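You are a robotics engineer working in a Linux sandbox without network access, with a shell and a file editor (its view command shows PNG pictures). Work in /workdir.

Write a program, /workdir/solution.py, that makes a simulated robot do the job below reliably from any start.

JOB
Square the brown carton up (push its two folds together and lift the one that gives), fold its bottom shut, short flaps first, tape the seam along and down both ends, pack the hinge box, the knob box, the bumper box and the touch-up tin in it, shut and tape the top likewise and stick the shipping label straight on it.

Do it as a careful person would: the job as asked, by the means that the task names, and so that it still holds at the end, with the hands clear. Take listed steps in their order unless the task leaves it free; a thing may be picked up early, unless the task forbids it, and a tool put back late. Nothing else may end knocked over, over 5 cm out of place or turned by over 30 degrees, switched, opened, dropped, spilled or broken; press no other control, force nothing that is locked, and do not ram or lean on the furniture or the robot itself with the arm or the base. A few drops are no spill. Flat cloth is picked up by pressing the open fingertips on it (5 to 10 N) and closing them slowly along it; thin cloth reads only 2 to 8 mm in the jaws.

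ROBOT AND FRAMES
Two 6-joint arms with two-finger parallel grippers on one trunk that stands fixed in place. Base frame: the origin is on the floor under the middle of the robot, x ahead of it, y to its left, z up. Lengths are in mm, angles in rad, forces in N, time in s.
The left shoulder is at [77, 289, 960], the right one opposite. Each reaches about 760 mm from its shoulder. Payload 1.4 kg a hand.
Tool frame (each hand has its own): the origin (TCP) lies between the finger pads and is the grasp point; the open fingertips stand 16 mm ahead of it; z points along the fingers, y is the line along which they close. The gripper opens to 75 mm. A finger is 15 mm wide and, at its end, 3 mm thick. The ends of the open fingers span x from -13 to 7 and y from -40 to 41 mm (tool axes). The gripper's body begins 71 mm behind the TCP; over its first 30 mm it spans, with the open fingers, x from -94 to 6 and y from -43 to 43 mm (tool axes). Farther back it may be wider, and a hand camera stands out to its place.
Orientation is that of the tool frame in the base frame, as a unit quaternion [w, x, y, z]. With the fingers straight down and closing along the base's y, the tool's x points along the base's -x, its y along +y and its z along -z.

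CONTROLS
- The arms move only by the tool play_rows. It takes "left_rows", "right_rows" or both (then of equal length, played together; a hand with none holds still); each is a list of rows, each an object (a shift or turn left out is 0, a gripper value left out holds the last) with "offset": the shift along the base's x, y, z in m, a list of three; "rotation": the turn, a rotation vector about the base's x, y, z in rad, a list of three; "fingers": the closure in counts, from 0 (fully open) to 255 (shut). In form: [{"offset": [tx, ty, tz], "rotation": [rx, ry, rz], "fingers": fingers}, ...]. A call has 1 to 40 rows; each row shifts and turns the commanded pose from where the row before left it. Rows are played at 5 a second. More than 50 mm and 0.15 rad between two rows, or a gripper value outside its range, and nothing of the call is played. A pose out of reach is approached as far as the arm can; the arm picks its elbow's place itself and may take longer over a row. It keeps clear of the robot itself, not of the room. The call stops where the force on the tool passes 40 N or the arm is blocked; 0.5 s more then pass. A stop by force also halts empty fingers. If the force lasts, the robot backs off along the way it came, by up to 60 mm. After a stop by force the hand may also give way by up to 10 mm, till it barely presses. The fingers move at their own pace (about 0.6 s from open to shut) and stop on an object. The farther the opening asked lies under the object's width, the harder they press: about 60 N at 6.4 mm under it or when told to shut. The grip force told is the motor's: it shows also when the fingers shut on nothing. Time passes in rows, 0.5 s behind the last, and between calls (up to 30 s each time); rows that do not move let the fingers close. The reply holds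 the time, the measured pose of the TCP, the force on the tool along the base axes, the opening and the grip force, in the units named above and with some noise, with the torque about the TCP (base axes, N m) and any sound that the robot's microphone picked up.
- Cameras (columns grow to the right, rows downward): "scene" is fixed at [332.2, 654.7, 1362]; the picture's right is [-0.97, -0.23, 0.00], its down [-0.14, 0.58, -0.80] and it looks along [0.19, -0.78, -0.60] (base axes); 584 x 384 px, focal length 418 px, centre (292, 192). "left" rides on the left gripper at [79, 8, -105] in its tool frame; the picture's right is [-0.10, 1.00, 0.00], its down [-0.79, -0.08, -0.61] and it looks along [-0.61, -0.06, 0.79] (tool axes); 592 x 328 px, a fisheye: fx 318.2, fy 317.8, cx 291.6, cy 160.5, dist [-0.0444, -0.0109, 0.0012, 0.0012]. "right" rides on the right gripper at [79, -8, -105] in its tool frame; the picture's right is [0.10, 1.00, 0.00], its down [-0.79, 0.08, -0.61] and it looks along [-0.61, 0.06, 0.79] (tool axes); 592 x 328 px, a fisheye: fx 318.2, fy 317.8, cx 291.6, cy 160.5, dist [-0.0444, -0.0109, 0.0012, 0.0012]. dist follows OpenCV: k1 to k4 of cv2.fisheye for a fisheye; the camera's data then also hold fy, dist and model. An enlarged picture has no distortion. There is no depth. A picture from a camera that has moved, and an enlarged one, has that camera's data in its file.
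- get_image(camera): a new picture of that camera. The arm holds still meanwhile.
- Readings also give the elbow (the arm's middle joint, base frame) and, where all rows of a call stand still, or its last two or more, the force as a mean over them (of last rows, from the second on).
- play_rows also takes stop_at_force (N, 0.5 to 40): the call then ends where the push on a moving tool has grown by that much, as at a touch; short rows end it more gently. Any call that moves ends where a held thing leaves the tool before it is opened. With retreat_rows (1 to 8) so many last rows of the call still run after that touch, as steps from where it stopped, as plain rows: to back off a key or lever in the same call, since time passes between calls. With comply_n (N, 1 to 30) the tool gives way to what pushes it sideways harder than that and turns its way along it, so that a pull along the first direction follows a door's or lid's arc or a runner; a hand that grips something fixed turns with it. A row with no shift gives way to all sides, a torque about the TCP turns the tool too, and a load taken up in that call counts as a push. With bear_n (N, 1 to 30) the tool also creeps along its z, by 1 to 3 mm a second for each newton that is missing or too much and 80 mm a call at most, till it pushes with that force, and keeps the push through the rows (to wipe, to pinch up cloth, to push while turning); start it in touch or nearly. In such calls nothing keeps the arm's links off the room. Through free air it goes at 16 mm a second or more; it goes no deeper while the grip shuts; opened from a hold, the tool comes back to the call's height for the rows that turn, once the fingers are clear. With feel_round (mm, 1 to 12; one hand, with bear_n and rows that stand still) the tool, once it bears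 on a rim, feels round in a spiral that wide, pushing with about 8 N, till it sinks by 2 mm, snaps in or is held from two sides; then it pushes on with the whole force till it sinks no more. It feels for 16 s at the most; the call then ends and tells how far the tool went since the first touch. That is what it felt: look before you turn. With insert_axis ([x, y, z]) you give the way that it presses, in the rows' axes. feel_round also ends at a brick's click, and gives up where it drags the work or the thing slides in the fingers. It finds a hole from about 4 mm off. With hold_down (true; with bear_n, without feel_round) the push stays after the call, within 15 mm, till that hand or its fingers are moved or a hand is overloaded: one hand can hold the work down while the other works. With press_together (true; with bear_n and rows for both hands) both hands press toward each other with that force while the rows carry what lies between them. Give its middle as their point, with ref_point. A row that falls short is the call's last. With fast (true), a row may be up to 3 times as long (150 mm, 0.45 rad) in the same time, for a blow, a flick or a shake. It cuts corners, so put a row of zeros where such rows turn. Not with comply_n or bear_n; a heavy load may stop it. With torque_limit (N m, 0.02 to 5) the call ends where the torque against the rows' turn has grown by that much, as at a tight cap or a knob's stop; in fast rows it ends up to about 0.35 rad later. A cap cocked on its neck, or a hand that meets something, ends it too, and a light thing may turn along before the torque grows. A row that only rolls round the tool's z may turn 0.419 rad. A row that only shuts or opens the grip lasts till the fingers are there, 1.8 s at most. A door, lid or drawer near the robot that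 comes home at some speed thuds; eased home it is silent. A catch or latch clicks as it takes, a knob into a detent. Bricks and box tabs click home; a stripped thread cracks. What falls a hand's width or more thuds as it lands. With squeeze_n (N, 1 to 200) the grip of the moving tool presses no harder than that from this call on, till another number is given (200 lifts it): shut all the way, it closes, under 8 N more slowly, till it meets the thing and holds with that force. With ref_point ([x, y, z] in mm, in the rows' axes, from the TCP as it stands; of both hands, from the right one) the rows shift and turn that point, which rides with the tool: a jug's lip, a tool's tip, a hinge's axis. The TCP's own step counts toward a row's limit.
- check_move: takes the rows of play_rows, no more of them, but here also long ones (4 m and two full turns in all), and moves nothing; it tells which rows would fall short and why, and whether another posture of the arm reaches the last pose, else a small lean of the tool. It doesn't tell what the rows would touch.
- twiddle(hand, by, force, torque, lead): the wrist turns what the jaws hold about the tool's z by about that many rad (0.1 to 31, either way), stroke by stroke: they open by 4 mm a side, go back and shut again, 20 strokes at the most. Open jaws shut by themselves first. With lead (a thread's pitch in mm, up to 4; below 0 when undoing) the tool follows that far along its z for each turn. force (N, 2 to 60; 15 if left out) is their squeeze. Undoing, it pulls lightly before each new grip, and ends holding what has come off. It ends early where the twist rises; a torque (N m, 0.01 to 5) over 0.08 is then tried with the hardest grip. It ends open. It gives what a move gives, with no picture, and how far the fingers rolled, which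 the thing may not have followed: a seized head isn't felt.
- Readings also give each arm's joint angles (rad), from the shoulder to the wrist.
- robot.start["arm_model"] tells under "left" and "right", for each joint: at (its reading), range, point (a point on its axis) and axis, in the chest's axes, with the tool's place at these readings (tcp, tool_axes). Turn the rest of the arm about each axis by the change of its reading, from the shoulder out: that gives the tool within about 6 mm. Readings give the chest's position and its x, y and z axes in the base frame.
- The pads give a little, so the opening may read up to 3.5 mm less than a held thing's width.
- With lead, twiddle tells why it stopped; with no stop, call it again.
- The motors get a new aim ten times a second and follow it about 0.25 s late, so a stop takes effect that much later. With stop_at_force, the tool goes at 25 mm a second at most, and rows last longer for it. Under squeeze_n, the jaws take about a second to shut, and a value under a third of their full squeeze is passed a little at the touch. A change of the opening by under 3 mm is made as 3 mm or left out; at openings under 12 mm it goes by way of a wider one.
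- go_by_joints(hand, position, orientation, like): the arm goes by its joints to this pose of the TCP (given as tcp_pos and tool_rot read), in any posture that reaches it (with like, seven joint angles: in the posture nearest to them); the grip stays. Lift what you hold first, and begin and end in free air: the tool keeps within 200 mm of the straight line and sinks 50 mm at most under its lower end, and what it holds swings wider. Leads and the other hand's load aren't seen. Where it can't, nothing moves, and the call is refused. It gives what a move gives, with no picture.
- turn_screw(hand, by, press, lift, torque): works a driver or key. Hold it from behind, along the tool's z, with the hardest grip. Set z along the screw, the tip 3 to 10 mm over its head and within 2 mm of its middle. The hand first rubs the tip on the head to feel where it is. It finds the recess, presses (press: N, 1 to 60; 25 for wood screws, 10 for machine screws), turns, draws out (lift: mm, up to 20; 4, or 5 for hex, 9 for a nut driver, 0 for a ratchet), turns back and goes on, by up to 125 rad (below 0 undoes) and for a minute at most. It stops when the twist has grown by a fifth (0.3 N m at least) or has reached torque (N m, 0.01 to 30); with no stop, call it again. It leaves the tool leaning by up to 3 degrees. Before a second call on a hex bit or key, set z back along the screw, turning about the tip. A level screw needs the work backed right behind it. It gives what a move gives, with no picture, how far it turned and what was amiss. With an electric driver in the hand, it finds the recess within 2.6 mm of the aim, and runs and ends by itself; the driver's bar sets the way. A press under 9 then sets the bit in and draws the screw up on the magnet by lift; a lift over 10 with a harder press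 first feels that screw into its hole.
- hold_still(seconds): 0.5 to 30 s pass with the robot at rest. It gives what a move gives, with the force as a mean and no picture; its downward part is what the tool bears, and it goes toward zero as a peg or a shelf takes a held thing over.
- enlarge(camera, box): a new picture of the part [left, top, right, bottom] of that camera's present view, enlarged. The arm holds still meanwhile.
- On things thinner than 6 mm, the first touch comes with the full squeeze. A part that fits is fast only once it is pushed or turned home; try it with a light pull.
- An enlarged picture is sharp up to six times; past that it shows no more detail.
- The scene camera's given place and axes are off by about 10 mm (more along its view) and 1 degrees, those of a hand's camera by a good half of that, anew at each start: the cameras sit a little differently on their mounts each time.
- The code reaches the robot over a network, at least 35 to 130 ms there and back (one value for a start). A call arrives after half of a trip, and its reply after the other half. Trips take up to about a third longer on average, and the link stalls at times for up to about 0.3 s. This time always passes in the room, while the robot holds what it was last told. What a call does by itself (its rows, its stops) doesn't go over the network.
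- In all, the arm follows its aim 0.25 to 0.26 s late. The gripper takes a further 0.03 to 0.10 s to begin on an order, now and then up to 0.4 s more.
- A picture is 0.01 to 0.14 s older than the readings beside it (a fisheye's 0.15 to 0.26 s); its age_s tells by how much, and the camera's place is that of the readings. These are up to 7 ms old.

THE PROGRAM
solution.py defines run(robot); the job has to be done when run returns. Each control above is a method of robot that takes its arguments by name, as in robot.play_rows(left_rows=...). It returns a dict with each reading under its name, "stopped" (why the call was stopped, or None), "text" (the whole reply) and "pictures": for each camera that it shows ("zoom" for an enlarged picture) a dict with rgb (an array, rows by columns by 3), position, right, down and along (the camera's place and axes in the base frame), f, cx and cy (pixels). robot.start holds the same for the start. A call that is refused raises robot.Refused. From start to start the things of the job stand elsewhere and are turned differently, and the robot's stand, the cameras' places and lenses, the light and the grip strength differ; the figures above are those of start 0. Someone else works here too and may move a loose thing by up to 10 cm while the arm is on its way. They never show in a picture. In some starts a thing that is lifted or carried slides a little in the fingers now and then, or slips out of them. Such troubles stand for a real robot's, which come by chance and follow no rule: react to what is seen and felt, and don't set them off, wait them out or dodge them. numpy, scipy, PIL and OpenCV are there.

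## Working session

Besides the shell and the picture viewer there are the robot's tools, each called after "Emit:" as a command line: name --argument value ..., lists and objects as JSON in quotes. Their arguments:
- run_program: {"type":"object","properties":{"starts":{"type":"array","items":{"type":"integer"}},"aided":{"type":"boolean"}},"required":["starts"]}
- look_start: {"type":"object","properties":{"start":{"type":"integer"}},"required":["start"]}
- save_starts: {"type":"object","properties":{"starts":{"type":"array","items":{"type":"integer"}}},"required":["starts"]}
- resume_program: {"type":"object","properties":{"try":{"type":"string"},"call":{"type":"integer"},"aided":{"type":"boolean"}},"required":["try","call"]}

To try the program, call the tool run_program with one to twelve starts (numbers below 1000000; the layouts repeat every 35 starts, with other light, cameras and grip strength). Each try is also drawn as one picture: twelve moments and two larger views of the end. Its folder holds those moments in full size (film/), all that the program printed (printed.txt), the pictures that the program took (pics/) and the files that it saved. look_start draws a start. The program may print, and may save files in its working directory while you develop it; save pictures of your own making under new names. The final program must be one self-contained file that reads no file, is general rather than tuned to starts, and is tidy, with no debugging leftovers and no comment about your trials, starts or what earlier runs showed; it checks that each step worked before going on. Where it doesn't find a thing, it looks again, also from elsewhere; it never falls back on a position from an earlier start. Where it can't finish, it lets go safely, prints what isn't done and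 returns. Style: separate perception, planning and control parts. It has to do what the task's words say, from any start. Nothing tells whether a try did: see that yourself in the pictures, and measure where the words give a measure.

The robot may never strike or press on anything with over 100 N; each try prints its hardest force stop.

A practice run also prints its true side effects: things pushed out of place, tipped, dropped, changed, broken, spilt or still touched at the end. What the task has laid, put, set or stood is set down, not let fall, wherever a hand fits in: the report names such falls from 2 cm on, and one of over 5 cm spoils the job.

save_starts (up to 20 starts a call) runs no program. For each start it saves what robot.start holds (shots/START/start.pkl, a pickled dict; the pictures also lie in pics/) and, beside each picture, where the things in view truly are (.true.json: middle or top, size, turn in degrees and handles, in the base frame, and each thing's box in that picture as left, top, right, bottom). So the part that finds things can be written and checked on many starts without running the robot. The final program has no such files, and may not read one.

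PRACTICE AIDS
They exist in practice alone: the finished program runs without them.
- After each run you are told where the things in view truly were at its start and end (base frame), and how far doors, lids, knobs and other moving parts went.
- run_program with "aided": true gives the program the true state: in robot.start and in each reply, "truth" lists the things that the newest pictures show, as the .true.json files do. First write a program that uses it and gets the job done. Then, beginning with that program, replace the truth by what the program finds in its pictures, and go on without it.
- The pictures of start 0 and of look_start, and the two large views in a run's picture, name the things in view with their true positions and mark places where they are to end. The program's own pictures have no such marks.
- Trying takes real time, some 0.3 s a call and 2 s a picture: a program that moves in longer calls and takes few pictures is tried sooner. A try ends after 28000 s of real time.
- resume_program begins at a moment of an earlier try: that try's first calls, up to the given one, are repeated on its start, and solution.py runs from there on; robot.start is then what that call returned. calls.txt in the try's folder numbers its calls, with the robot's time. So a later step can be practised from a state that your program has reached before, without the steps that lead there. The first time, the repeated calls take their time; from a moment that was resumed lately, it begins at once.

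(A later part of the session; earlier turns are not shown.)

```bash
cd /workdir; wc -l src/*; cat src/80_main.py; cat mk; cat release
```

```text
   107 src/00_base.py
   172 src/10_arm.py
   156 src/20_things.py
   156 src/30_see.py
   270 src/35_find.py
   115 src/40_plan.py
   138 src/45_plangoods.py
   118 src/47_planplaces.py
   273 src/50_control.py
   179 src/60_job.py
   138 src/62_square.py
    95 src/63_carry.py
    73 src/65_flaps.py
   292 src/70_gun.py
   161 src/75_goods.py
    83 src/78_label.py
    72 src/80_main.py
  2598 total
# The stages of the job; each step is a function and what it takes besides the job.
STAGES = {
    "making room on the table": [(survey,), (clear_table,), (park_gun,), (slide_flat_carton,), (gather_goods,)],
    "squaring the carton up": [(square_up,), (roll_over, (0, 0, 25), 24, ON_FLAPS)],
    "folding the bottom shut": [(fold_flaps, "turn", 90)],
    "taping the bottom": [(tape_seam,)],
    "packing the goods": [(gather_goods,), (turn_to, "turn", 90), (roll_over, (0, 0, 0), 35, ON_WALL),
                          (roll_over, (-22, 0, 25), 30, ON_BOTTOM), (pack_good, "knob box", -27, FLOOR, -59),
                          (pack_good, "bumper box", 22, FLOOR - 2, 66), (pack_good, "hinge box", 3, FLOOR),
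                          (pack_good, "touch-up tin", 4, FLOOR + 45), (find_carton,)],
    "folding the top shut": [(fold_flaps, "pack", PACK_YAW)],
    "taping the top": [(tape_seam,)],
    "putting the tape gun back": [(return_gun,)],
    "sticking the label on": [(stick_label,), (Job.rest, "left", "right")],
}
ATTEMPTS = 10


def let_go(job):
    """Take the hands clear, and put back what they hold."""
    for hand, arm in job.hands.arms.items():
        name, pose, grip = job.borrowed.get(hand, (None,) * 3)
        if arm.held and arm.width < 10 and name != "label":
            fallen = arm.pose @ grip.inverse()
            job.things[name] = standing(*fallen.p[:2], fallen.yaw, pose.p[2])
            arm.release()
        if not job.resting(hand):
            job.hands.back_off(hand, job.boxes())
    for hand in ("right", "left"):
        name, pose, grip = job.borrowed[hand] if job.hands[hand].held else (None,) * 3
        if name == "tape gun":
            lay_gun(job, pose, grip)
            search(job, hand, name)
        elif name in GOODS:
            lay_good(job, name, pose, grip)
        job.rest(hand)


def attempt(job, step, *details):
    """Do a step; when it fails, let go, look at the carton anew and try again. Tells whether it was done."""
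    for count in range(ATTEMPTS):
        try:
            if count:
                let_go(job)
            if count and job.carton:
                find_carton(job)
            step(job, *details)
            return True
        except (Failure, job.robot.Refused) as trouble:
            log("FAIL", trouble, traceback.format_exc().count("File"), [f.name for f in traceback.extract_tb(trouble.__traceback__)][1:5])
            print(f"Trouble: {trouble}.")
    return False


def give_up(job):
    """Leave the table in order as far as that can be done, with the hands clear."""
    with contextlib.suppress(Failure, job.robot.Refused):
        let_go(job)
        if job.gun_home and job.gun_home.gap(job.things["tape gun"])[1] > 0.2:
            return_gun(job)
    with contextlib.suppress(Failure, job.robot.Refused):
        let_go(job)


def run(robot):
    job = Job(robot)
    for index, steps in enumerate(STAGES.values()):
        if not all(attempt(job, *step) for step in steps):
            give_up(job)
            print("Not done:", ", ".join(list(STAGES)[index:]) + ".")
            return
    print("The carton is packed, taped and labelled.")
#!/bin/bash
# mk expfile [try call]: build a development solution.py
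cd /workdir
{ cat src/[0-8]*.py; if [ -n "$2" ]; then echo "RESUME=('$2',$3)"; else echo "RESUME=None"; fi; cat exp/dev.py exp/$1.py; } > solution.py
python3 -m py_compile solution.py && { [ -n "$NODRY" ] || ./dry.py 2>&1 | tail -22; }
#!/usr/bin/env python3
"""Build the final, self-contained solution.py from src."""
import glob,re,py_compile
s=''.join(open(f).read() for f in sorted(glob.glob('/workdir/src/[0-8]*.py')))
s=re.sub(r'(?m)^ +(log|probe)\(.*\n','',s).rstrip()+'\n'
open('/workdir/solution.py','w').write(s); py_compile.compile('/workdir/solution.py',doraise=True)
print(len(s.splitlines()),'lines; longest',max(map(len,s.splitlines())))
```

```bash
cd /workdir; cat src/50_control.py
```

```text
# ----------------------------------------------------------------------------
# Control
# ----------------------------------------------------------------------------

class Aim:
    """Where a tool is to be, with what force it is to push there, and how its fingers are to stand."""

    def __init__(self, pose, force=(0, 0, 0), fingers=None):
        self.pose, self.force, self.fingers = pose, np.array(force, float), fingers

    def blend(self, other, t):
        return Aim(self.pose.blend(other.pose, t), self.force + t * (other.force - self.force), other.fingers)


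def drawn(path, press, drag):
    """Aims that press a fingertip down and draw it along some poses against a drag (N)."""
    ways = np.diff([pose.p for pose in path[:1] + path], axis=0)
    return [Aim(pose, drag * way / (np.linalg.norm(way) + 2) - press * EZ) for pose, way in zip(path, ways)]


class Arm:
    """One arm's readings and command, which leads the aim by the joints' friction and give."""

    def __init__(self, hand, reply):
        self.hand = hand
        self.build = Build(hand)
        self.prepare((0, 0, TIP), 75)
        self.release()
        self.read(reply)
        self.restart()

    def read(self, reply):
        w, x, y, z = reply[self.hand + "_tool_rot"]
        self.reading = Pose(reply[self.hand + "_tcp_pos"], Rotation.from_quat([x, y, z, w]).as_matrix())
        self.q = arm_joints(self.hand, self.reading)[0]
        self.width = reply[self.hand + "_width"]
        self.force = np.array(reply[self.hand + "_ft_force"], float)

    def restart(self):
        """Go on from where the arm is, as the robot does at the start and after a stop."""
        self.command, self.sense, self.trim = self.reading, np.zeros(6), np.zeros(6)
        self.aim, self.lost, self.strained = Aim(self.pose), False, False

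    def rebuild(self, errors):
        before = self.pose
        self.build = Build(self.hand, errors)
        self.aim = Aim(self.pose @ before.inverse() @ self.aim.pose)

    @property
    def torques(self):
        """What the gears bear (N m)."""
        return weight_torques(self.hand, self.q) - JOINT_STIFFNESS * (arm_joints(self.hand, self.command)[0] - self.q)

    @property
    def pose(self):
        return self.build.tool(self.q, self.torques)

    @property
    def push(self):
        """The force (N) at the contact, judged by how far the joints trail their command."""
        friction = self.sense * (JOINT_LAG + JOINT_LAG_PER_NM * np.abs(self.torques))
        effort = JOINT_STIFFNESS * (arm_joints(self.hand, self.command)[0] - self.q - friction)
        effort -= joint_torques(self.hand, self.q, self.load[0], self.load[1] * EZ)
        levers = joint_torques(self.hand, self.q, self.contact, np.eye(3))
        doubt = JOINT_STIFFNESS * JOINT_LAG
        return np.linalg.lstsq(levers / doubt[:, None], effort / doubt, rcond=None)[0]

    @property
    def point(self):
        """Where the contact is."""
        return self.pose(self.contact)

    def prepare(self, contact, opening):
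        """Choose the point of the tool that is to touch next, and the opening with which the hand travels."""
        self.contact, self.opening = vec(*contact), opening

    def touching(self, point, R):
        """The tool pose that has the contact at a point."""
        return Pose(point, R) @ Pose(-self.contact)

    def hold(self, thing, spheres, weight):
        """Note that the hand holds a thing, whose pose is given in the tool frame."""
        self.held, self.load = (placed(thing, spheres),), (thing.p, weight)

    def release(self):
        self.held, self.load = (), (vec(0, 0, 0), 0.0)

    @property
    def spheres(self):
        return placed(self.build.seat, arm_spheres(self.hand, self.build.joints(self.pose)[0], self.width, self.held))

    def spheres_at(self, q):
        return placed(self.build.seat, arm_spheres(self.hand, q, self.width if self.held else self.opening, self.held))

    def joints_for(self, pose):
        q, margin = self.build.joints(pose)
        if margin < -0.05:
            raise Failure(f"the {self.hand} hand cannot reach {pose.p.round()}")
        return q

    def command_for(self, aim, slack=False):
        """Advance to the next aim and give the pose to command for it.

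        With slack, a command that lies far ahead is taken back by as much as the joints' friction makes up for.
        """
        q = self.joints_for(aim.pose)
        self.sense = np.clip(self.sense + (q - self.build.joints(self.aim.pose)[0]) / 0.003, -1, 1)
        self.aim = aim
        weight = weight_torques(self.hand, q)
        effort = (joint_torques(self.hand, q, self.contact, aim.force)
                  + joint_torques(self.hand, q, self.load[0], self.load[1] * EZ))
        sense = -0.5 * np.tanh(effort / 0.1) if slack and self.strained else self.sense
        lead = sense * (JOINT_LAG + JOINT_LAG_PER_NM * np.abs(effort - weight)) + effort / JOINT_STIFFNESS
        reading = q - self.build.twist(weight - JOINT_STIFFNESS * lead)
        q = np.clip(reading + lead + self.trim, JOINT_RANGE[:, 0] + 0.03, JOINT_RANGE[:, 1] - 0.03)
        q[2] = max(q[2], FOREARM_BEND + 0.2)
        command = arm_chain(self.hand, q)[0]
        self.strained = (command.gap(arm_chain(self.hand, reading)[0])[0]
                         > np.clip(6 * np.linalg.norm(aim.force), 38, 90))
        return command.shifted(max(0, -body_gap(command)) * EX)

    def correct(self):
        """Lead the joints on by what they still lack; those that have to turn back get less lead at first."""
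        lack = self.build.joints(self.aim.pose)[0] - self.build.joints(self.pose)[0]
        leading = self.sense * np.sign(lack) > 0.7
        self.trim = np.clip(self.trim + 0.9 * lack * leading, -0.03, 0.03)
        self.sense = np.where(leading | (np.abs(lack) < 0.002), self.sense, np.sign(lack) * (0.8, 0.8, 0.75, 1, 1, 1))


class Hands:
    """Moves both arms along aims."""

    def __init__(self, robot):
        self.robot, self.sounds = robot, ""
        self.arms = {hand: Arm(hand, robot.start) for hand in SIDE}
        self.left, self.right = self.arms["left"], self.arms["right"]

    def __getitem__(self, hand):
        return self.arms[hand]

    def move(self, speed=180.0, rest=0, options=None, **paths):
        """Take each named hand through its aims (or poses) at a speed in mm/s; paths run in step."""
        paths = {hand: [a if isinstance(a, Aim) else Aim(a) for a in (path if isinstance(path, list) else [path])]
                 for hand, path in paths.items()}
        rows = {hand: [] for hand in paths}
        last = {hand: self[hand].aim for hand in paths}
        for index in range(max(map(len, paths.values()))):
            goals = {hand: path[min(index, len(path) - 1)] for hand, path in paths.items()}
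            count = 1
            for hand, goal in goals.items():
                distance, angle = last[hand].pose.gap(goal.pose)
                push = np.linalg.norm(goal.force - last[hand].force)
                count = max(count, 5 * max(distance, 250 * angle, 3 * push) / speed, angle / 0.135)
            count = int(np.ceil(count - 1e-6))
            for hand, goal in goals.items():
                rows[hand] += [last[hand].blend(goal, (k + 1) / count) for k in range(count)]
            last = goals
        if speed > 55:
            for hand, aims in rows.items():
                before = ([self[hand].aim] + aims)[-2]
                aims[-1:] = [before.blend(aims[-1], share) for share in (0.6, 0.88, 1)]
        self.play({hand: aims + [aims[-1]] * rest for hand, aims in rows.items()}, options or {})

    def play(self, aims, options):
        """Play one aim a row. No call may end with a command far ahead, since that counts as a blocked arm."""
        steps, rows = [dict(zip(aims, together)) for together in zip(*aims.values())], []
        for step in steps:
            rows += self.rows_to(step)
            if len(rows) > 32 or step is steps[-1]:
                if step is not steps[-1]:
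                    rows += self.rows_to(step) * 2
                if any(self[hand].strained for hand in step):
                    rows += self.rows_to(step) + self.rows_to(step, slack=True)
                self.send(rows, options)
                rows = []

    def rows_to(self, aims, slack=False):
        """The rows that take the hands on to their next aims."""
        commands = {hand: self[hand].command_for(aim, slack) for hand, aim in aims.items()}
        gaps = np.array([self[hand].command.gap(command) for hand, command in commands.items()])
        parts = int(max(1, np.ceil((gaps / (49.0, 0.149)).max())))
        row = {}
        for hand, command in commands.items():
            arm = self[hand]
            row[hand] = {"offset": ((command.p - arm.command.p) / parts / 1000).tolist(),
                         "rotation": (turn_vector(command.R @ arm.command.R.T) / parts).tolist()}
            if aims[hand].fingers is not None:
                row[hand]["fingers"] = int(np.clip(round(255 * (1 - aims[hand].fingers / 75)), 0, 255))
            arm.command = command
        return [row] * parts

    def send(self, rows, options):
        for first in range(0, len(rows), 40):
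            batch = {hand + "_rows": [row[hand] for row in rows[first:first + 40]] for hand in rows[0]}
            reply = self.robot.play_rows(**batch, **options)
            for arm in self.arms.values():
                arm.read(reply)
            self.sounds += "".join(line for line in reply["text"].splitlines() if line.startswith("heard"))
            if reply["stopped"] or "out of reach" in reply["text"]:
                for hand in SIDE if reply["stopped"] else rows[0]:
                    self[hand].restart()
                    if not reply["stopped"]:
                        self.take_over(hand)
                    self[hand].lost = True
                raise Failure("an arm was held up on its way")

    def take_over(self, hand):
        """Get to know an arm's command again after a call that was cut short."""
        arm = self[hand]
        x, y, z, w = Rotation.from_matrix(arm.reading.R).as_quat().tolist()
        arm.restart()
        with contextlib.suppress(self.robot.Refused):
            arm.read(self.robot.go_by_joints(hand=hand, position=arm.reading.p.tolist(), orientation=[w, x, y, z]))

    def listen(self):
        """What has been heard since this was last asked."""
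        sounds, self.sounds = self.sounds, ""
        return sounds

    def wait(self, seconds):
        reply = self.robot.hold_still(seconds=seconds)
        for arm in self.arms.values():
            arm.read(reply)

    def settle(self, *hands, within=1.5):
        """Bring free hands to their aims more exactly."""
        self.wait(0.5)
        for _ in range(3):
            off = [hand for hand in hands if np.linalg.norm(
                self[hand].pose(self[hand].contact) - self[hand].aim.pose(self[hand].contact)) > within]
            if not off:
                return
            for hand in off:
                self[hand].correct()
            self.play({hand: [self[hand].aim] * 2 for hand in off}, {})

    def travel(self, hand, goal, obstacles, speed=230.0):
        """Take a hand to a pose along a way that keeps clear of the obstacles and the other arm."""
        arm = self[hand]
        way = find_way(arm, self[OTHER[hand]].spheres, obstacles,
                       arm.build.joints(arm.aim.pose)[0], arm.joints_for(goal))
        poses = [arm.build.seat @ arm_chain(hand, q)[0] for q in way]
        steps = [max(np.multiply(a.gap(b), (1, 340))) for a, b in zip(poses, poses[1:])]
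        along = np.cumsum(np.r_[0, np.maximum(steps, 1e-3)])
        strides = np.cumsum([0.5] + [1] * int(along[-1] * 5 / speed - 0.8) + [0.7, 0.4, 0.2])
        marks = np.interp(strides[:-1] / strides[-1] * along[-1], along, range(len(poses)))
        path = [poses[int(mark)].blend(poses[int(mark) + 1], mark % 1) for mark in marks] + [goal]
        arm.trim = np.zeros(6)
        fingers = None if arm.held else arm.opening
        self.play({hand: [Aim(pose, fingers=fingers) for pose in path + [goal]]}, {})
        if arm.lost and not arm.held:
            self.wait(0.5)
            self.take_over(hand)
            self.move(60, **{hand: goal})

    def back_off(self, hand, obstacles):
        """Stop pushing, and take a hand a short way straight to where it has most room."""
        arm, other = self[hand], self[OTHER[hand]].spheres
        here, back = arm.pose, -45 * arm.pose.R[:, 2]
        shifts = [60 * EZ, back, back + 60 * EZ, 200 * EZ, *(rz(yaw) @ (35, 0, 50) for yaw in range(0, 360, 90))]

        def merit(shift):
            poses = [here.shifted(share * shift) for share in (0.2, 0.5, 1)]
            return arm.build.joints(poses[-1])[1] > 0, sum(ease(arm, pose, other, obstacles) for pose in poses)

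        self.move(80, **{hand: [here, here.shifted(max(shifts, key=merit))]})

    def grip(self, squeeze=200.0, **widths):
        """Set the opening (mm) of the named hands."""
        aims = {hand: [Aim(self[hand].aim.pose, self[hand].aim.force, width)] * 3 for hand, width in widths.items()}
        self.play(aims, {"squeeze_n": squeeze})
```

```bash
cd /workdir; cat src/65_flaps.py
```

```text
def fold_pair(job, flaps, stages, leans, along, torque):
    """Fold two facing upper flaps with closed fingertips, and hold them till their creases have set.

    Each hand has its flap, its stages (the flap's angle, the fingertip's distance from the crease and an added press)
    and the tool's axes, in the carton's frame, at some angles. The pushes are balanced, since the carton is light.
    """
    hands, carton = job.hands, job.carton
    cartons = [carton.folded({flap: max(stages[hand][index][0], carton.upper[flap]) for hand, flap in flaps.items()})
               for index in range(len(stages["left"]))]
    paths, pushes = {hand: [] for hand in flaps}, {hand: [] for hand in flaps}
    for hand, flap in flaps.items():
        lean = Slerp(list(leans[hand]), Rotation.from_matrix(list(leans[hand].values())))
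        for angle, radius, press in stages[hand]:
            point, way = carton.folded({flap: angle}).on_flap(flap, radius, SIDE[hand] * along)
            R = lean(np.clip(angle, min(leans[hand]), max(leans[hand]))).as_matrix()
            paths[hand].append(hands[hand].touching(point, carton.pose.R @ R @ DOWN))
            pushes[hand].append(way * 1000 * torque / radius * np.clip((angle - carton.upper[flap]) / 20, 0, 1)
                                - press * EZ)
    for pair in zip(*pushes.values()):
        weaker, stronger = sorted(pair, key=lambda push: np.hypot(*push[:2]))
        weaker[:2] = -stronger[:2]
    paths, last = job.leaned(paths, cartons), stages["left"][-1][0]
    job.close_in(**{hand: path[0] for hand, path in paths.items()})
    job.possible = [carton.folded(dict.fromkeys(flaps.values(), 0.6 * last))]
    job.possible += [carton.folded({flap: 0.6 * last}) for flap in flaps.values()]
    hands.settle(*SIDE, within=3)
    hands.move(90, **{hand: list(map(Aim, path, pushes[hand])) for hand, path in paths.items()})
    hands.wait(8)
    reached = {flap: carton.flap_angle(flap, hands[hand].point) for hand, flap in flaps.items()}
    log("  FOLD", reached)
    arcs = {hand: {angle: pose for (angle, *_), pose in zip(stages[hand], path) if angle > 0.28 * last}
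            for hand, path in paths.items()}
    hands.move(110, **{hand: list(arc.values())[::-1] for hand, arc in arcs.items()})
    job.carton = carton.folded({flap: 0.6 * min(angle, last) for flap, angle in reached.items()})
    find_carton(job)


def fold_short_flaps(job):
    """Press the short flaps so far in that they stay level."""
    leans = {}
    for hand, side in SIDE.items():
        job.hands[hand].prepare((-1, 0, TIP), 0)
        leans[hand] = {angle: rz(-90) @ rx(-side * tilt) @ ry(pitch)
                       for angle, tilt, pitch in ((0, 55, -15), (90, 20, 0), (135, 2, 8))}
    arc = [(angle, 54, 0) for angle in (-20, 0, 20, 45, 70, 95, 120, 140, 157)]
    fold_pair(job, {"left": LEFT, "right": RIGHT}, dict.fromkeys(SIDE, arc), leans, 33, 0.2)


def crease_long_flaps(job):
    """Lay the long flaps down in turn, while the other hand steadies the carton; they spring back to half shut."""
    for hand in SIDE:
        job.hands[hand].prepare((3, 0, TIP), 0)
    leans = {"left": {0: rx(-50), 90: rx(-35)}, "right": {0: rx(30) @ ry(-38), 90: rx(25) @ ry(-25)}}
    first = "right" if job.carton.upper[FAR] > job.carton.upper[NEAR] + 20 else "left"
    arc = [(angle, 68, 0) for angle in (-15, 0, 15, 30, 50, 70, 92)]
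    stages = {first: arc + [(92, 68, 5)] * 6 + arc[-1:], OTHER[first]: [(-35, 30, 0)] + [(0, 28, 0)] * 6 + arc}
    fold_pair(job, {"left": NEAR, "right": FAR}, stages, leans, 0, 0.48)


def fold_flaps(job, place, yaw):
    """Fold the upper flaps, the short ones first; for those the carton stands at a place and a yaw."""
    if min(job.carton.upper[[LEFT, RIGHT]]) < 84:
        turn_to(job, place, yaw, 2)
        fold_short_flaps(job)
    if min(job.carton.upper[[LEFT, RIGHT]]) < 84:
        raise Failure("a short flap does not stay down")
    if min(job.carton.upper[[NEAR, FAR]]) < 40:
        turn_to(job, "tape", 45, 1.5)
        crease_long_flaps(job)
    if min(job.carton.upper[[NEAR, FAR]]) < 40:
        raise Failure("a long flap does not fold")
```

```bash
cd /workdir; cat src/75_goods.py src/78_label.py
```

```text
GOOD_WEIGHT, RIM = 1.0, ON_BOTTOM + WALL / 2 + FLAP


def take_good(job, name, grip, hold):
    """Grip a good and lift it a little."""
    hands, arm = job.hands, job.hands.right
    size, back = GOODS[name], Pose(-52 * EZ)
    arm.prepare((0, 0, TIP), min(75, size[1] + 20))
    pose = approach(job, "right", name, grip @ back)
    hands.move(70, right=pose @ grip @ Pose(-28 * EZ))
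    hands.settle("right", within=2)
    hands.move(50, right=pose @ grip)
    hands.settle("right")
    if arm.pose.gap(arm.aim.pose)[0] < 8:
        hands.grip(35, right=0)
    if abs(arm.width - size[1]) > 6:
        hands.grip(right=arm.opening)
        hands.move(80, right=[arm.pose, arm.pose @ back])
        search(job, "right", name)
        raise Failure(f"the {name} was missed")
    job.borrowed["right"] = name, job.things.pop(name), hold
    arm.hold(hold.inverse(), box_spheres(size), GOOD_WEIGHT)
    hands.move(80, right=(pose @ grip).shifted(30 * EZ))


def leave_good(job, name, tool, spare):
    """Set the held good down from just above its place and open the fingers by some mm."""
    hands, arm = job.hands, job.hands.right
    for height, leeway in ((30, 12), (52, 14), (52, 20)):
        hands.move(80, right=tool.shifted(height * EZ))
        hands.settle("right", within=2)
        hands.move(35, right=[tool, Aim(tool, -(GOOD_WEIGHT + 0.5) * EZ)])
        if arm.pose.p[2] - tool.p[2] < leeway:
            break
    else:
        raise Failure(f"something is in the way of the {name}")
    arm.opening = GOODS[name][1] + spare
    hands.grip(right=arm.opening)
    arm.release()
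    arm.aim = Aim(tool)


def lay_good(job, name, spot, hold):
    """Set the held good down on the table and leave it."""
    job.travel("right", (spot @ hold).shifted(30 * EZ))
    leave_good(job, name, spot @ hold, 16)
    job.things[name] = spot
    job.hands.move(90, right=spot @ hold @ Pose(-52 * EZ))


def relocate_good(job, name, grip, hold, spot):
    take_good(job, name, grip, hold)
    lay_good(job, name, spot, hold)
    job.things[name] = refine([job.look("right")], LOOKS[name], spot)[0] or search(job, "right", name)


def drag_good(job, name, opening, touch, goal):
    """Draw a good over the table with the fingertips pressed on its top."""
    hands = job.hands
    hands.right.prepare(PAD, opening)
    pose = approach(job, "right", name, (touch @ Pose(-25 * EZ)).shifted(18 * EZ))
    hands.move(60, right=(pose @ touch).shifted(10 * EZ))
    hands.settle("right", within=2.5)
    hands.move(45, rest=1,
               right=[pose @ touch] + drawn([pose.blend(goal, share) @ touch for share in (0, 0.2, 0.6, 1)], 4, 2.4))
    hands.move(60, right=[(goal @ touch).shifted(15 * EZ), (goal @ touch @ Pose(-25 * EZ)).shifted(22 * EZ)])
    job.things[name] = goal
    search(job, "right", name)


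def gather_goods(job, names=GOODS):
    """Bring the goods out of the carton's way and within easy reach."""
    job.rest("left")
    for _ in range(14):
        move = next(useful_moves(job, names), None)
        if move is None:
            return
        name, kind, plan = move
        log("  MOVE", name, kind, job.things[name].p, round(job.things[name].yaw), plan[2].p, round(plan[2].yaw))
        (relocate_good if kind == "relocation" else drag_good)(job, name, *plan)
        log("  GOT", job.things[name].p, round(job.things[name].yaw))
    raise Failure("the goods do not stay where they are put")


def clear_table(job):
    """Move those goods that stand where the carton is to go."""
    gather_goods(job, [name for name in GOODS if GoodsPlanner(job, name).gap(job.things[name], job.reserved) <= 0])


def inside(job, across, height, along=0):
    """The right tool's pose in or above the open carton; it leans so that the wrist passes the flaps."""
    carton = job.carton.pose
    point = np.r_[carton((along, across, 0))[:2], height]
    high = turn(cross(unit((point - SHOULDER) * (1, 1, 0)), EZ) * np.interp(height, (850, 980), (0, 0.27)))
    low = np.interp(height, (768, 782), (1, 0)) * np.degrees((40 - across) / (HAND + TIP))
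    return at_tip(point, high @ carton.R @ rx(-low) @ rz(180) @ DOWN)


def reach_in(job, across, hanging=0):
    """Take the right hand down between the flaps, with what hangs some mm below its fingertips."""
    job.travel("right", inside(job, across, RIM + 22 + hanging))
    job.hands.move(110, right=[inside(job, across, height) for height in (910, 860)])
    job.hands.settle("right", within=2)


def draw_out(job):
    job.hands.move(140, right=[inside(job, 0, height) for height in (850, 910, RIM + 30)])


def shove_good(job, name, behind, above, place):
    """Come down behind a good on the carton's floor, and push it to its place by a long wall."""
    hands, size = job.hands, GOODS[name]
    side, low = np.sign(place), max(FLOOR + size[2] - BITE, 763)
    hands.move(70, right=[Aim(inside(job, behind, above), fingers=0)] * 2 + [inside(job, behind, low)])
    hands.settle("right", within=2.5)
    hands.move(40, rest=1, right=inside(job, place - side * (size[1] / 2 + 4.5), low))
    hands.move(70, right=inside(job, 12 * side, low + 15))


def shove_fallen_good(job, name, place):
    """Push a good that has fallen into the carton out of the next one's way."""
    job.rest("left")
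    job.hands.right.prepare((0, 0, TIP), 0)
    reach_in(job, 0, 10)
    shove_good(job, name, 5 - 28 * np.sign(place), 835, place)
    draw_out(job)


def stow_good(job, name, across, support, nudge):
    """Set a good down in the carton, and push it on toward a long wall."""
    hands, size, planner = job.hands, GOODS[name], GoodsPlanner(job, name)
    grips = next(planner.grips(planner.pose, planner.now), None)
    if grips is None:
        raise Failure(f"there is no room to grip the {name}")
    take_good(job, name, *grips)
    reach_in(job, np.clip(across, -15, 15), size[2] - BITE)
    leave_good(job, name, inside(job, across, support + size[2] - BITE), 7)
    job.packed.append(name)
    above = support + size[2] + 12
    hands.move(70, right=inside(job, across, above))
    if nudge:
        shove_good(job, name, across - np.sign(nudge) * (size[1] / 2 + 15), above, nudge)
    draw_out(job)


def pack_good(job, name, across, support, nudge=0):
    """Put a good into the carton, at a distance from its middle line and on a support at some height."""
    if name in job.things and (np.abs(job.carton.pose.inverse()(job.things[name].p)[:2]) < (END, FLANK)).all():
        del job.things[name]
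        job.packed.append(name)
        if nudge:
            shove_fallen_good(job, name, nudge)
    if name not in job.packed:
        turn_to(job, "pack", PACK_YAW, 1.5)
        job.reserved = job.carton.panels
        gather_goods(job, [name])
        stow_good(job, name, across, support, nudge)
    if not shows_inside(job.look_at("right", job.carton.pose.p, (0, -20, 330)), LOOKS[name], job.carton):
        raise Failure(f"the {name} is not to be seen in the carton")


PINCH = Pose((-50, 0, 0), ry(22) @ rx(90) @ ry(-90) @ DOWN) @ Pose((0, 0, -8))
LABEL_PLACE = Pose((0, -42, LID + CARD))


def take_label(job):
    """Pinch the label's free end and draw it off its feeder."""
    hands, arm = job.hands, job.hands.right
    label, goal = search(job, "right", "label"), job.carton.pose @ LABEL_PLACE
    arm.prepare((0, 0, 8), 30)

    def paths(numbers):
        pinch = Pose(PINCH(arm.contact), turn(numbers[0] * EZ) @ PINCH.R) @ Pose(-arm.contact)
        return {"right": [label @ pinch, label @ pinch.shifted((-28, 0, 0)), label @ pinch.shifted((-75, 0, 40)),
                          goal @ pinch.shifted((10, 0, 30)), goal @ pinch.shifted((-60, 0, 30))]}

    pinch = label.inverse() @ paths(job.tuned(paths, lambda numbers: [job.carton] * 5, 1))["right"][0]
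    approach(job, "right", "label", pinch.shifted((-50, 0, 45)))
    hands.move(80, right=label @ pinch.shifted((-28, 0, 0)))
    hands.settle("right")
    for back in (0, 6, 12):
        tool = label @ pinch.shifted(-back * EX)
        hands.move(50, right=tool)
        hands.settle("right")
        hands.grip(right=0)
        log("  PINCH", arm.width)
        if arm.width < 2:
            break
        hands.grip(right=arm.opening)
    else:
        raise Failure("the fingers catch the label's feeder")
    hands.move(30, rest=2, right=tool.shifted(label.R @ (-28, 0, 5)))
    hands.move(40, right=tool.shifted(label.R @ (-80, 0, 45)))
    hands.move(80, right=tool.shifted(label.R @ (-80, 0, 150)))
    if refine([job.look("right")], LOOKS["label"], label)[0]:
        raise Failure("the label is still on its feeder")
    arm.hold(pinch.inverse(), np.array([(-10, 0, -35, 55)]), 0)
    job.borrowed["right"] = "label", label, pinch


def lay_label(job):
    """Lay the held label along the shut top, hanging end first, and press it on."""
    hands, pinch, goal = job.hands, job.borrowed["right"][2], job.carton.pose @ LABEL_PLACE
    hands.right.contact = vec(0, 0, 8)
    hands.left.prepare((3, 0, TIP), 0)

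    def held(along, up):
        return goal @ pinch.shifted((along, 0, up - CARD))

    def finger(along, up=0, press=0):
        return Aim(goal @ hands.left.touching((along, 0, up - CARD), rz(-70) @ ry(-30) @ DOWN), -press * EZ)

    job.close_in(right=held(26, 130))
    hands.settle("right")
    hands.move(40, rest=2, right=[held(26, 62), held(11, 40), held(2, 16), held(0, 9)])
    hands.right.release()
    job.labelled = True
    job.travel("left", finger(30, 30).pose)
    hands.move(40, rest=2, left=[finger(30), finger(30, press=8)])
    hands.grip(right=10)
    hands.move(40, right=held(-33, 16))
    hands.move(right=held(-73, 60))
    job.rest("right")
    for last, along in ((30, -5), (-5, -42)):
        hands.move(50, rest=2,
                   left=[finger(last), finger(last, 14), finger(along, 14), finger(along), finger(along, press=8)])
    hands.move(60, left=[finger(-42), finger(-42, 40)])


def stick_label(job):
    job.rest("left")
    if not job.labelled and not job.hands.right.held:
        take_label(job)
    if not job.labelled:
        lay_label(job)
    goal = job.carton.pose @ LABEL_PLACE
    views = [job.look_at("left", goal.p, (-60, 60, 300))]
    label = refine(views, LOOKS["label"], goal)[0]
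    carton = fit_carton(views, job.carton)[0]
    log("  LABEL", label and ((carton.pose.inverse() @ label).p, label.yaw - carton.pose.yaw))
    if label is None or abs(wrap(label.yaw - carton.pose.yaw, 90)) > 10:
        raise Failure("the label does not lie straight on the carton")
```

```bash
cd /workdir; cat src/60_job.py src/40_plan.py
```

```text
# ----------------------------------------------------------------------------
# The job
# ----------------------------------------------------------------------------

SURVEY = {"left": [(0.6, 0.34, 1.73, 1.25, 1.26, 0.25), (-0.47, 0.4, 2.34, 0.97, 0.55, 1.07),
                   (0.35, -0.03, 1.05, 1.14, 1.19, 1.76), (0.6, -0.22, 2.32, 0.59, 2.11, -0.25),
                   (0.47, 0.46, 1.67, 1.36, 2.2, -1.28), (0.33, 0.17, 2.08, 0.23, 1.17, -1.85),
                   (-0.16, 0.32, 1.7, 1.14, 1.34, -1.42), (-0.36, 0.01, 1.32, 1.27, 1.83, -1.03)],
          "right": [(-0.16, -0.13, 2.57, 0.03, 0.38, 1.82), (0.46, 1.12, 0.93, 1.39, 0.45, 1.79),
                    (-0.35, 0.34, 2.4, 1.16, 0.47, 0.67), (0.78, 0.45, 1.67, 1.12, 1.83, 0.46),
                    (0.58, -0.11, 1.57, 0.72, 2.22, -0.9), (0.8, 0.5, 1.77, 0.78, 2.04, -1.66),
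                    (0.12, 0.32, 1.92, 0.57, 0.86, -1.27), (-0.32, 0.71, 1.41, 1.21, 0.6, -1.81)]}
OVERVIEW = {"left": [(400, 450, (-10, 0, 380)), (640, 150, (-220, 50, 380))],
            "right": [(570, -170, (-150, -30, 370)), (600, -400, (-110, 20, 370)), (370, -450, (-10, 20, 380))]}
REST = {"left": (-1.0, -0.25, 1.75, 1.3, 1.4, -0.3), "right": (-0.1, -0.25, 1.75, 1.3, 1.5, -0.1)}


class Job:
    """What the steps share: the hands, and where the things are."""

    def __init__(self, robot):
        self.robot, self.hands = robot, Hands(robot)
        self.fixed = [(Pose((600, 0, TABLE)), (900, 1500, 170)), (Pose((760, 250, 900), ry(20)), (150, 700, 500))]
        self.things, self.borrowed, self.packed, self.possible = {}, {}, [], []
        self.carton = self.edge = self.left_edge = self.places = self.reserved = self.gun_home = self.gun_place = None
        self.labelled, self.strips = False, 0

    def surroundings(self, without=None):
        """The boxes of all that stands on the table, but for the carton."""
        return self.fixed + [box for name, pose in self.things.items() if name != without for box in bulk(name, pose)]

    def boxes(self, carton=None):
        carton = carton or self.carton
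        return self.surroundings() + (carton.panels if carton else [])

    def travel(self, hand, goal):
        self.hands.travel(hand, goal, self.boxes())

    def tuned(self, paths, cartons, size):
        return tuned(self.hands, paths, lambda numbers: list(map(self.boxes, cartons(numbers))), size, 3)

    def leaned(self, paths, cartons):
        return leaned(self.hands, paths, [self.boxes(carton) for carton in cartons])

    def take_posture(self, hand, q):
        self.hands[hand].opening = 75
        self.travel(hand, self.hands[hand].build.seat @ arm_chain(hand, q)[0])

    def resting(self, hand):
        arm = self.hands[hand]
        return np.abs(arm.build.joints(arm.aim.pose)[0] - REST[hand]).max() < 0.08

    def rest(self, *hands):
        for hand in hands:
            if self.hands[hand].lost or not self.resting(hand):
                self.take_posture(hand, REST[hand])

    def look(self, hand):
        """A picture from where a hand is."""
        self.hands.wait(0.5)
        arm, view = self.hands[hand], View(self.robot.get_image(camera=hand)["pictures"][hand], hand)
        view.posture, view.width = (arm.q, arm.torques), arm.width
        view.blockers = np.vstack([self.hands[OTHER[hand]].spheres + (0, 0, 0, 12),
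                                   *(placed(arm.pose, spheres) for spheres in arm.held)])
        view.ride(arm.build, 6 if self.carton else 22)
        return view

    def look_at(self, hand, target, offset):
        """A hand's picture of a target, taken from about an offset away."""
        arm = self.hands[hand]
        contact, opening = arm.contact, arm.opening
        arm.prepare((0, 0, 150), 75)
        self.travel(hand, vantage(arm, target, vec(*offset), self.hands[OTHER[hand]].spheres, self.boxes()))
        arm.prepare(contact, opening)
        return self.look(hand)

    def close_in(self, **goals):
        """Take hands to poses by the carton, and make sure from there that it is still in its place."""
        for hand, goal in goals.items():
            self.travel(hand, goal)
        shares = [bare_share(self.look(hand), self.carton) for hand in goals]
        log("   BARE", np.round(shares, 3).tolist())
        if max(shares) > 0.12:
            raise Failure("the carton has been moved")


def survey(job):
    """Look at the table from many postures, to learn how the arms are built and where the things are."""
    views = []
    job.rest("right")
    for hand in SIDE:
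        for q in SURVEY[hand]:
            job.take_posture(hand, q)
            views.append(job.look(hand))
        views += [job.look_at(hand, vec(x, y, TABLE), offset) for x, y, offset in OVERVIEW[hand]]
        job.rest(hand)
        views.append(job.look(hand))
    place = guess_flat_carton(views)
    if place is None:
        raise Failure("no flat carton is to be seen")
    place, errors, misfit = calibrate(views, place)
    log("CAL", place, misfit)
    if misfit > 2:
        raise Failure("the pictures of the carton do not agree")
    for hand in SIDE:
        job.hands[hand].rebuild(errors[hand])
    for view in views:
        view.ride(job.hands[view.camera].build, 6)
    job.carton = lying_carton(*place)
    map_table(job, views)


def map_table(job, views):
    """Note where the things and the table's edges are, and choose the places to work at."""
    for name in BULK:
        pose = locate(views, LOOKS[name])[0]
        hand = "left" if name == "tape gun" else "right"
        for x, y in itertools.product((420, 680), (400, 150)) if pose is None else ():
            views.append(job.look_at(hand, vec(x, SIDE[hand] * y, TABLE), (200 - x / 2, 0, 340)))
        pose = pose or locate(views, LOOKS[name])[0] or locate(views[-4:], LOOKS[name])[0]
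        if pose is None:
            raise Failure(f"the {name} is not to be seen")
        job.things[name] = pose
    steps = light_steps(views) * clear_of(job.carton.panels)
    job.edge, job.left_edge = find_table(steps)
    foot = find_leaflet(steps, job.edge)
    job.fixed = [(foot @ Pose(R=ry(LEAFLET_LEAN)) @ Pose(np.multiply(LEAFLET, (0.5, 0, 0.5))), LEAFLET)]
    job.fixed += find_clutter(views, job.edge, job.boxes())
    job.places, job.reserved = work_places(job.edge, job.things["tape gun"].p, foot.p)


def search(job, hand, name):
    """Find a thing again: round where it was, and if need be all over the hand's side of the table."""
    last, look, views = job.things[name], LOOKS[name], []
    near = [(last.p + shift, 130 + 70 * count, 0.72 - 0.08 * count)
            for count, shift in enumerate(((0, 0, 0), (0, 90, 0), (0, -90, 0), (-90, 0, 0)))]
    far = [(vec(x, SIDE[hand] * y, last.p[2]), 700, 0.72) for x in (680, 420) for y in (450, 150)]
    for target, radius, enough in near + far:
        views.append(job.look_at(hand, target, (200 - target[0] / 2, 0, 310)))
        pose, share = max(refine(views, look, last), locate(views, look, within(last, radius)),
                          key=lambda found: found[1] if found[0] else 0)
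        if pose and share > enough:
            job.things[name] = standing(*pose.p[:2], last.yaw + wrap(pose.yaw - last.yaw, look.period), pose.p[2])
            return job.things[name]
    raise Failure(f"the {name} is not to be found")


def approach(job, hand, name, tool):
    """Take a hand to a pose by a thing, and give the thing's exact pose as it is seen from there."""
    def unmoved(seen):
        return max(np.divide(seen.gap(planned), (15, 0.25))) < 1

    planned = job.things[name]
    job.travel(hand, planned @ tool)
    pose, share = refine([job.look(hand)], LOOKS[name], planned)
    log("   APP", name, pose and (pose.p - planned.p, round(pose.yaw - planned.yaw, 1)), round(share, 2))
    if pose is None or not unmoved(pose):
        pose = search(job, hand, name)
        if not unmoved(pose):
            raise Failure(f"the {name} has been moved")
        job.travel(hand, pose @ tool)
    job.things[name] = pose
    return pose


def find_carton(job):
    """Look from both sides where the carton is, and in which of its possible states; gives the views."""
    views = []
    for offset in ((-70, 260, 330), (-170, 130, 370)):
        views += [job.look_at(hand, job.carton.pose.p, np.multiply(offset, (1, side, 1)))
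                  for hand, side in SIDE.items()]
        cartons, shares = zip(*[fit_carton(views, carton) for carton in (job.carton, *job.possible)])
        best = np.argmax(shares) if max(shares) > shares[0] + 0.06 else 0
        if shares[best] > 0.72 - 0.06 * len(views):
            job.carton, job.possible = cartons[best], []
            return views
    raise Failure("the carton does not look as it should")


# ----------------------------------------------------------------------------
# Planning: free ways for an arm
# ----------------------------------------------------------------------------

FIXTURES = [(Pose((650, 0, TABLE - 100)), (950, 3000, 200)), (Pose((0, 0, 775)), (240, 900, 200))]


def ease(arm, pose, other, obstacles):
    """The room that a tool pose leaves to joint limits, the other arm and obstacles: 1 is plenty, 0 is none."""
    q, margin = arm.build.joints(pose)
    if margin < 0:
        return margin / 0.05 - 2
    spheres = arm.spheres_at(q)
    distance = cdist(spheres[:, :3], pose(arm.contact + np.outer((-0.5, 0, 0.5), arm.opening * EY))).min(1)
    far = distance > 22
    room = box_gaps(spheres[far], obstacles + FIXTURES) / np.minimum(20, distance[far] / 6)
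    return min(1, margin / 0.25, arm_gap(spheres, other) / 20, body_gap(pose) / 15, room.min())


def climb(score, size, step):
    """The numbers near zero with the best score that a random search finds."""
    best = np.zeros(size)
    most = score(best)
    for stride in np.geomspace(step, step / 10, 40 * size):
        if most > 0.95:
            break
        chosen = RANDOM.random(size) < max(0.3, 2 / size)
        trial = best * RANDOM.choice((1, 1, 0.9)) + stride * RANDOM.normal(size=size) * chosen * RANDOM.random()
        value = score(trial)
        if value > most:
            best, most = trial, value
    return best, most


def eases(hands, paths, scenes):
    """The ease of every pose in the hands' paths, which run in step through scenes of obstacles."""
    values = []
    for hand, path in paths.items():
        other = hands[OTHER[hand]]
        for index, (pose, obstacles) in enumerate(zip(path, scenes)):
            partner = paths[other.hand][index] if other.hand in paths else other.aim.pose
            values.append(ease(hands[hand], pose, other.spheres_at(other.build.joints(partner)[0]), obstacles))
    return values


def tuned(hands, paths, scenes, size, searches=1):
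    """The numbers near zero for which the hands' paths through the scenes leave the arms room."""
    def score(numbers):
        values = eases(hands, paths(numbers), scenes(numbers))
        return 0.7 * min(values) + 0.3 * np.mean(values) - 0.7 * numbers @ numbers

    best, most = climb(score, size, 0.4)
    for _ in range(searches - 1 if most < 0.6 else 0):
        best, most = max((best, most), climb(score, size, 0.3), key=lambda found: found[1])
    log("  LEAN", np.degrees(best), np.array(eases(hands, paths(best), scenes(best))))
    return best


def leaned(hands, paths, scenes):
    """The hands' paths, with each tool turned about its contact as little as gives the arms room."""
    def turned(numbers):
        return {hand: [Pose(pose(hands[hand].contact), turn(rotvec) @ pose.R) @ Pose(-hands[hand].contact)
                       for pose, rotvec in zip(path, np.linspace(*ends, len(path)))]
                for (hand, path), ends in zip(paths.items(), numbers.reshape(-1, 2, 3))}

    return turned(tuned(hands, turned, lambda numbers: scenes, 6 * len(paths)))


def find_way(arm, other, obstacles, start, goal):
    """Closely spaced joint angles from start to goal that keep an arm clear of all else."""
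    def room(q):
        spheres = arm.spheres_at(q)
        tool, (foot, shoulder, *_, knuckle), _ = arm_chain(arm.hand, q)
        return min(arm_gap(spheres, other), box_gaps(spheres, obstacles + FIXTURES).min(),
                   body_gap(tool) + 15, (knuckle - foot) @ unit(shoulder - foot) - 60)

    def between(a, b, step):
        return np.linspace(a, b, int(np.abs((b - a) * (1, 1, 1, 0.6, 0.5, 0.4)).max() / step) + 2)

    def free(a, b):
        return all(room(q) > min(25, *(gap + 25 * np.abs(q - end).max() for end, gap in ends))
                   for q in RANDOM.permutation(between(a, b, 0.06)))

    ends = [(q, room(q) - 4) for q in (start, goal)]
    low, high = JOINT_RANGE[:, 0] + (0.1, 0.1, 0.5, 0.1, 0.25, 0.1), JOINT_RANGE[:, 1] - (0.1, 0.1, 0.1, 0.1, 0.25, 0.1)
    for attempt in range(600):
        scatter = RANDOM.normal(size=(2, 6)) * min(0.7, attempt / 120)
        lift = vec(0, -1, -0.3, 0.5, 0, 0) * min(0.6, attempt / 15)
        stops = np.clip(np.linspace(start, goal, 9)[[1, 7]] + lift + scatter, low, high)
        legs = [start, *stops, goal] if attempt else [start, goal]
        if all(free(a, b) for a, b in zip(legs, legs[1:])):
            return np.vstack([[start]] + [between(a, b, 0.03)[1:] for a, b in zip(legs, legs[1:])])
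    raise Failure(f"there is no free way for the {arm.hand} arm")


def vantage(arm, target, offset, other, obstacles):
    """A tool pose whose camera sees a target above the fingertips, from about an offset away."""
    sight = Pose(arm.build.mount.p, ry(-22))

    def pose(spin, numbers):
        away = turn(numbers[:3]) @ offset
        return Pose(target + away, axes(-away, EY) @ rz(spin + 90 * numbers[3])) @ sight.inverse()

    def score(spin, numbers):
        return ease(arm, pose(spin, numbers), other, obstacles) - 3 * numbers[:3] @ numbers[:3]

    found = {}
    for spin in sorted(range(-160, 200, 20), key=lambda spin: abs(spin) / 1000 - score(spin, np.zeros(4)))[:5]:
        numbers, most = climb(functools.partial(score, spin), 4, 0.5)
        found[most] = pose(spin, numbers)
        if most > 0.2:
            break
    return found[max(found)]
```

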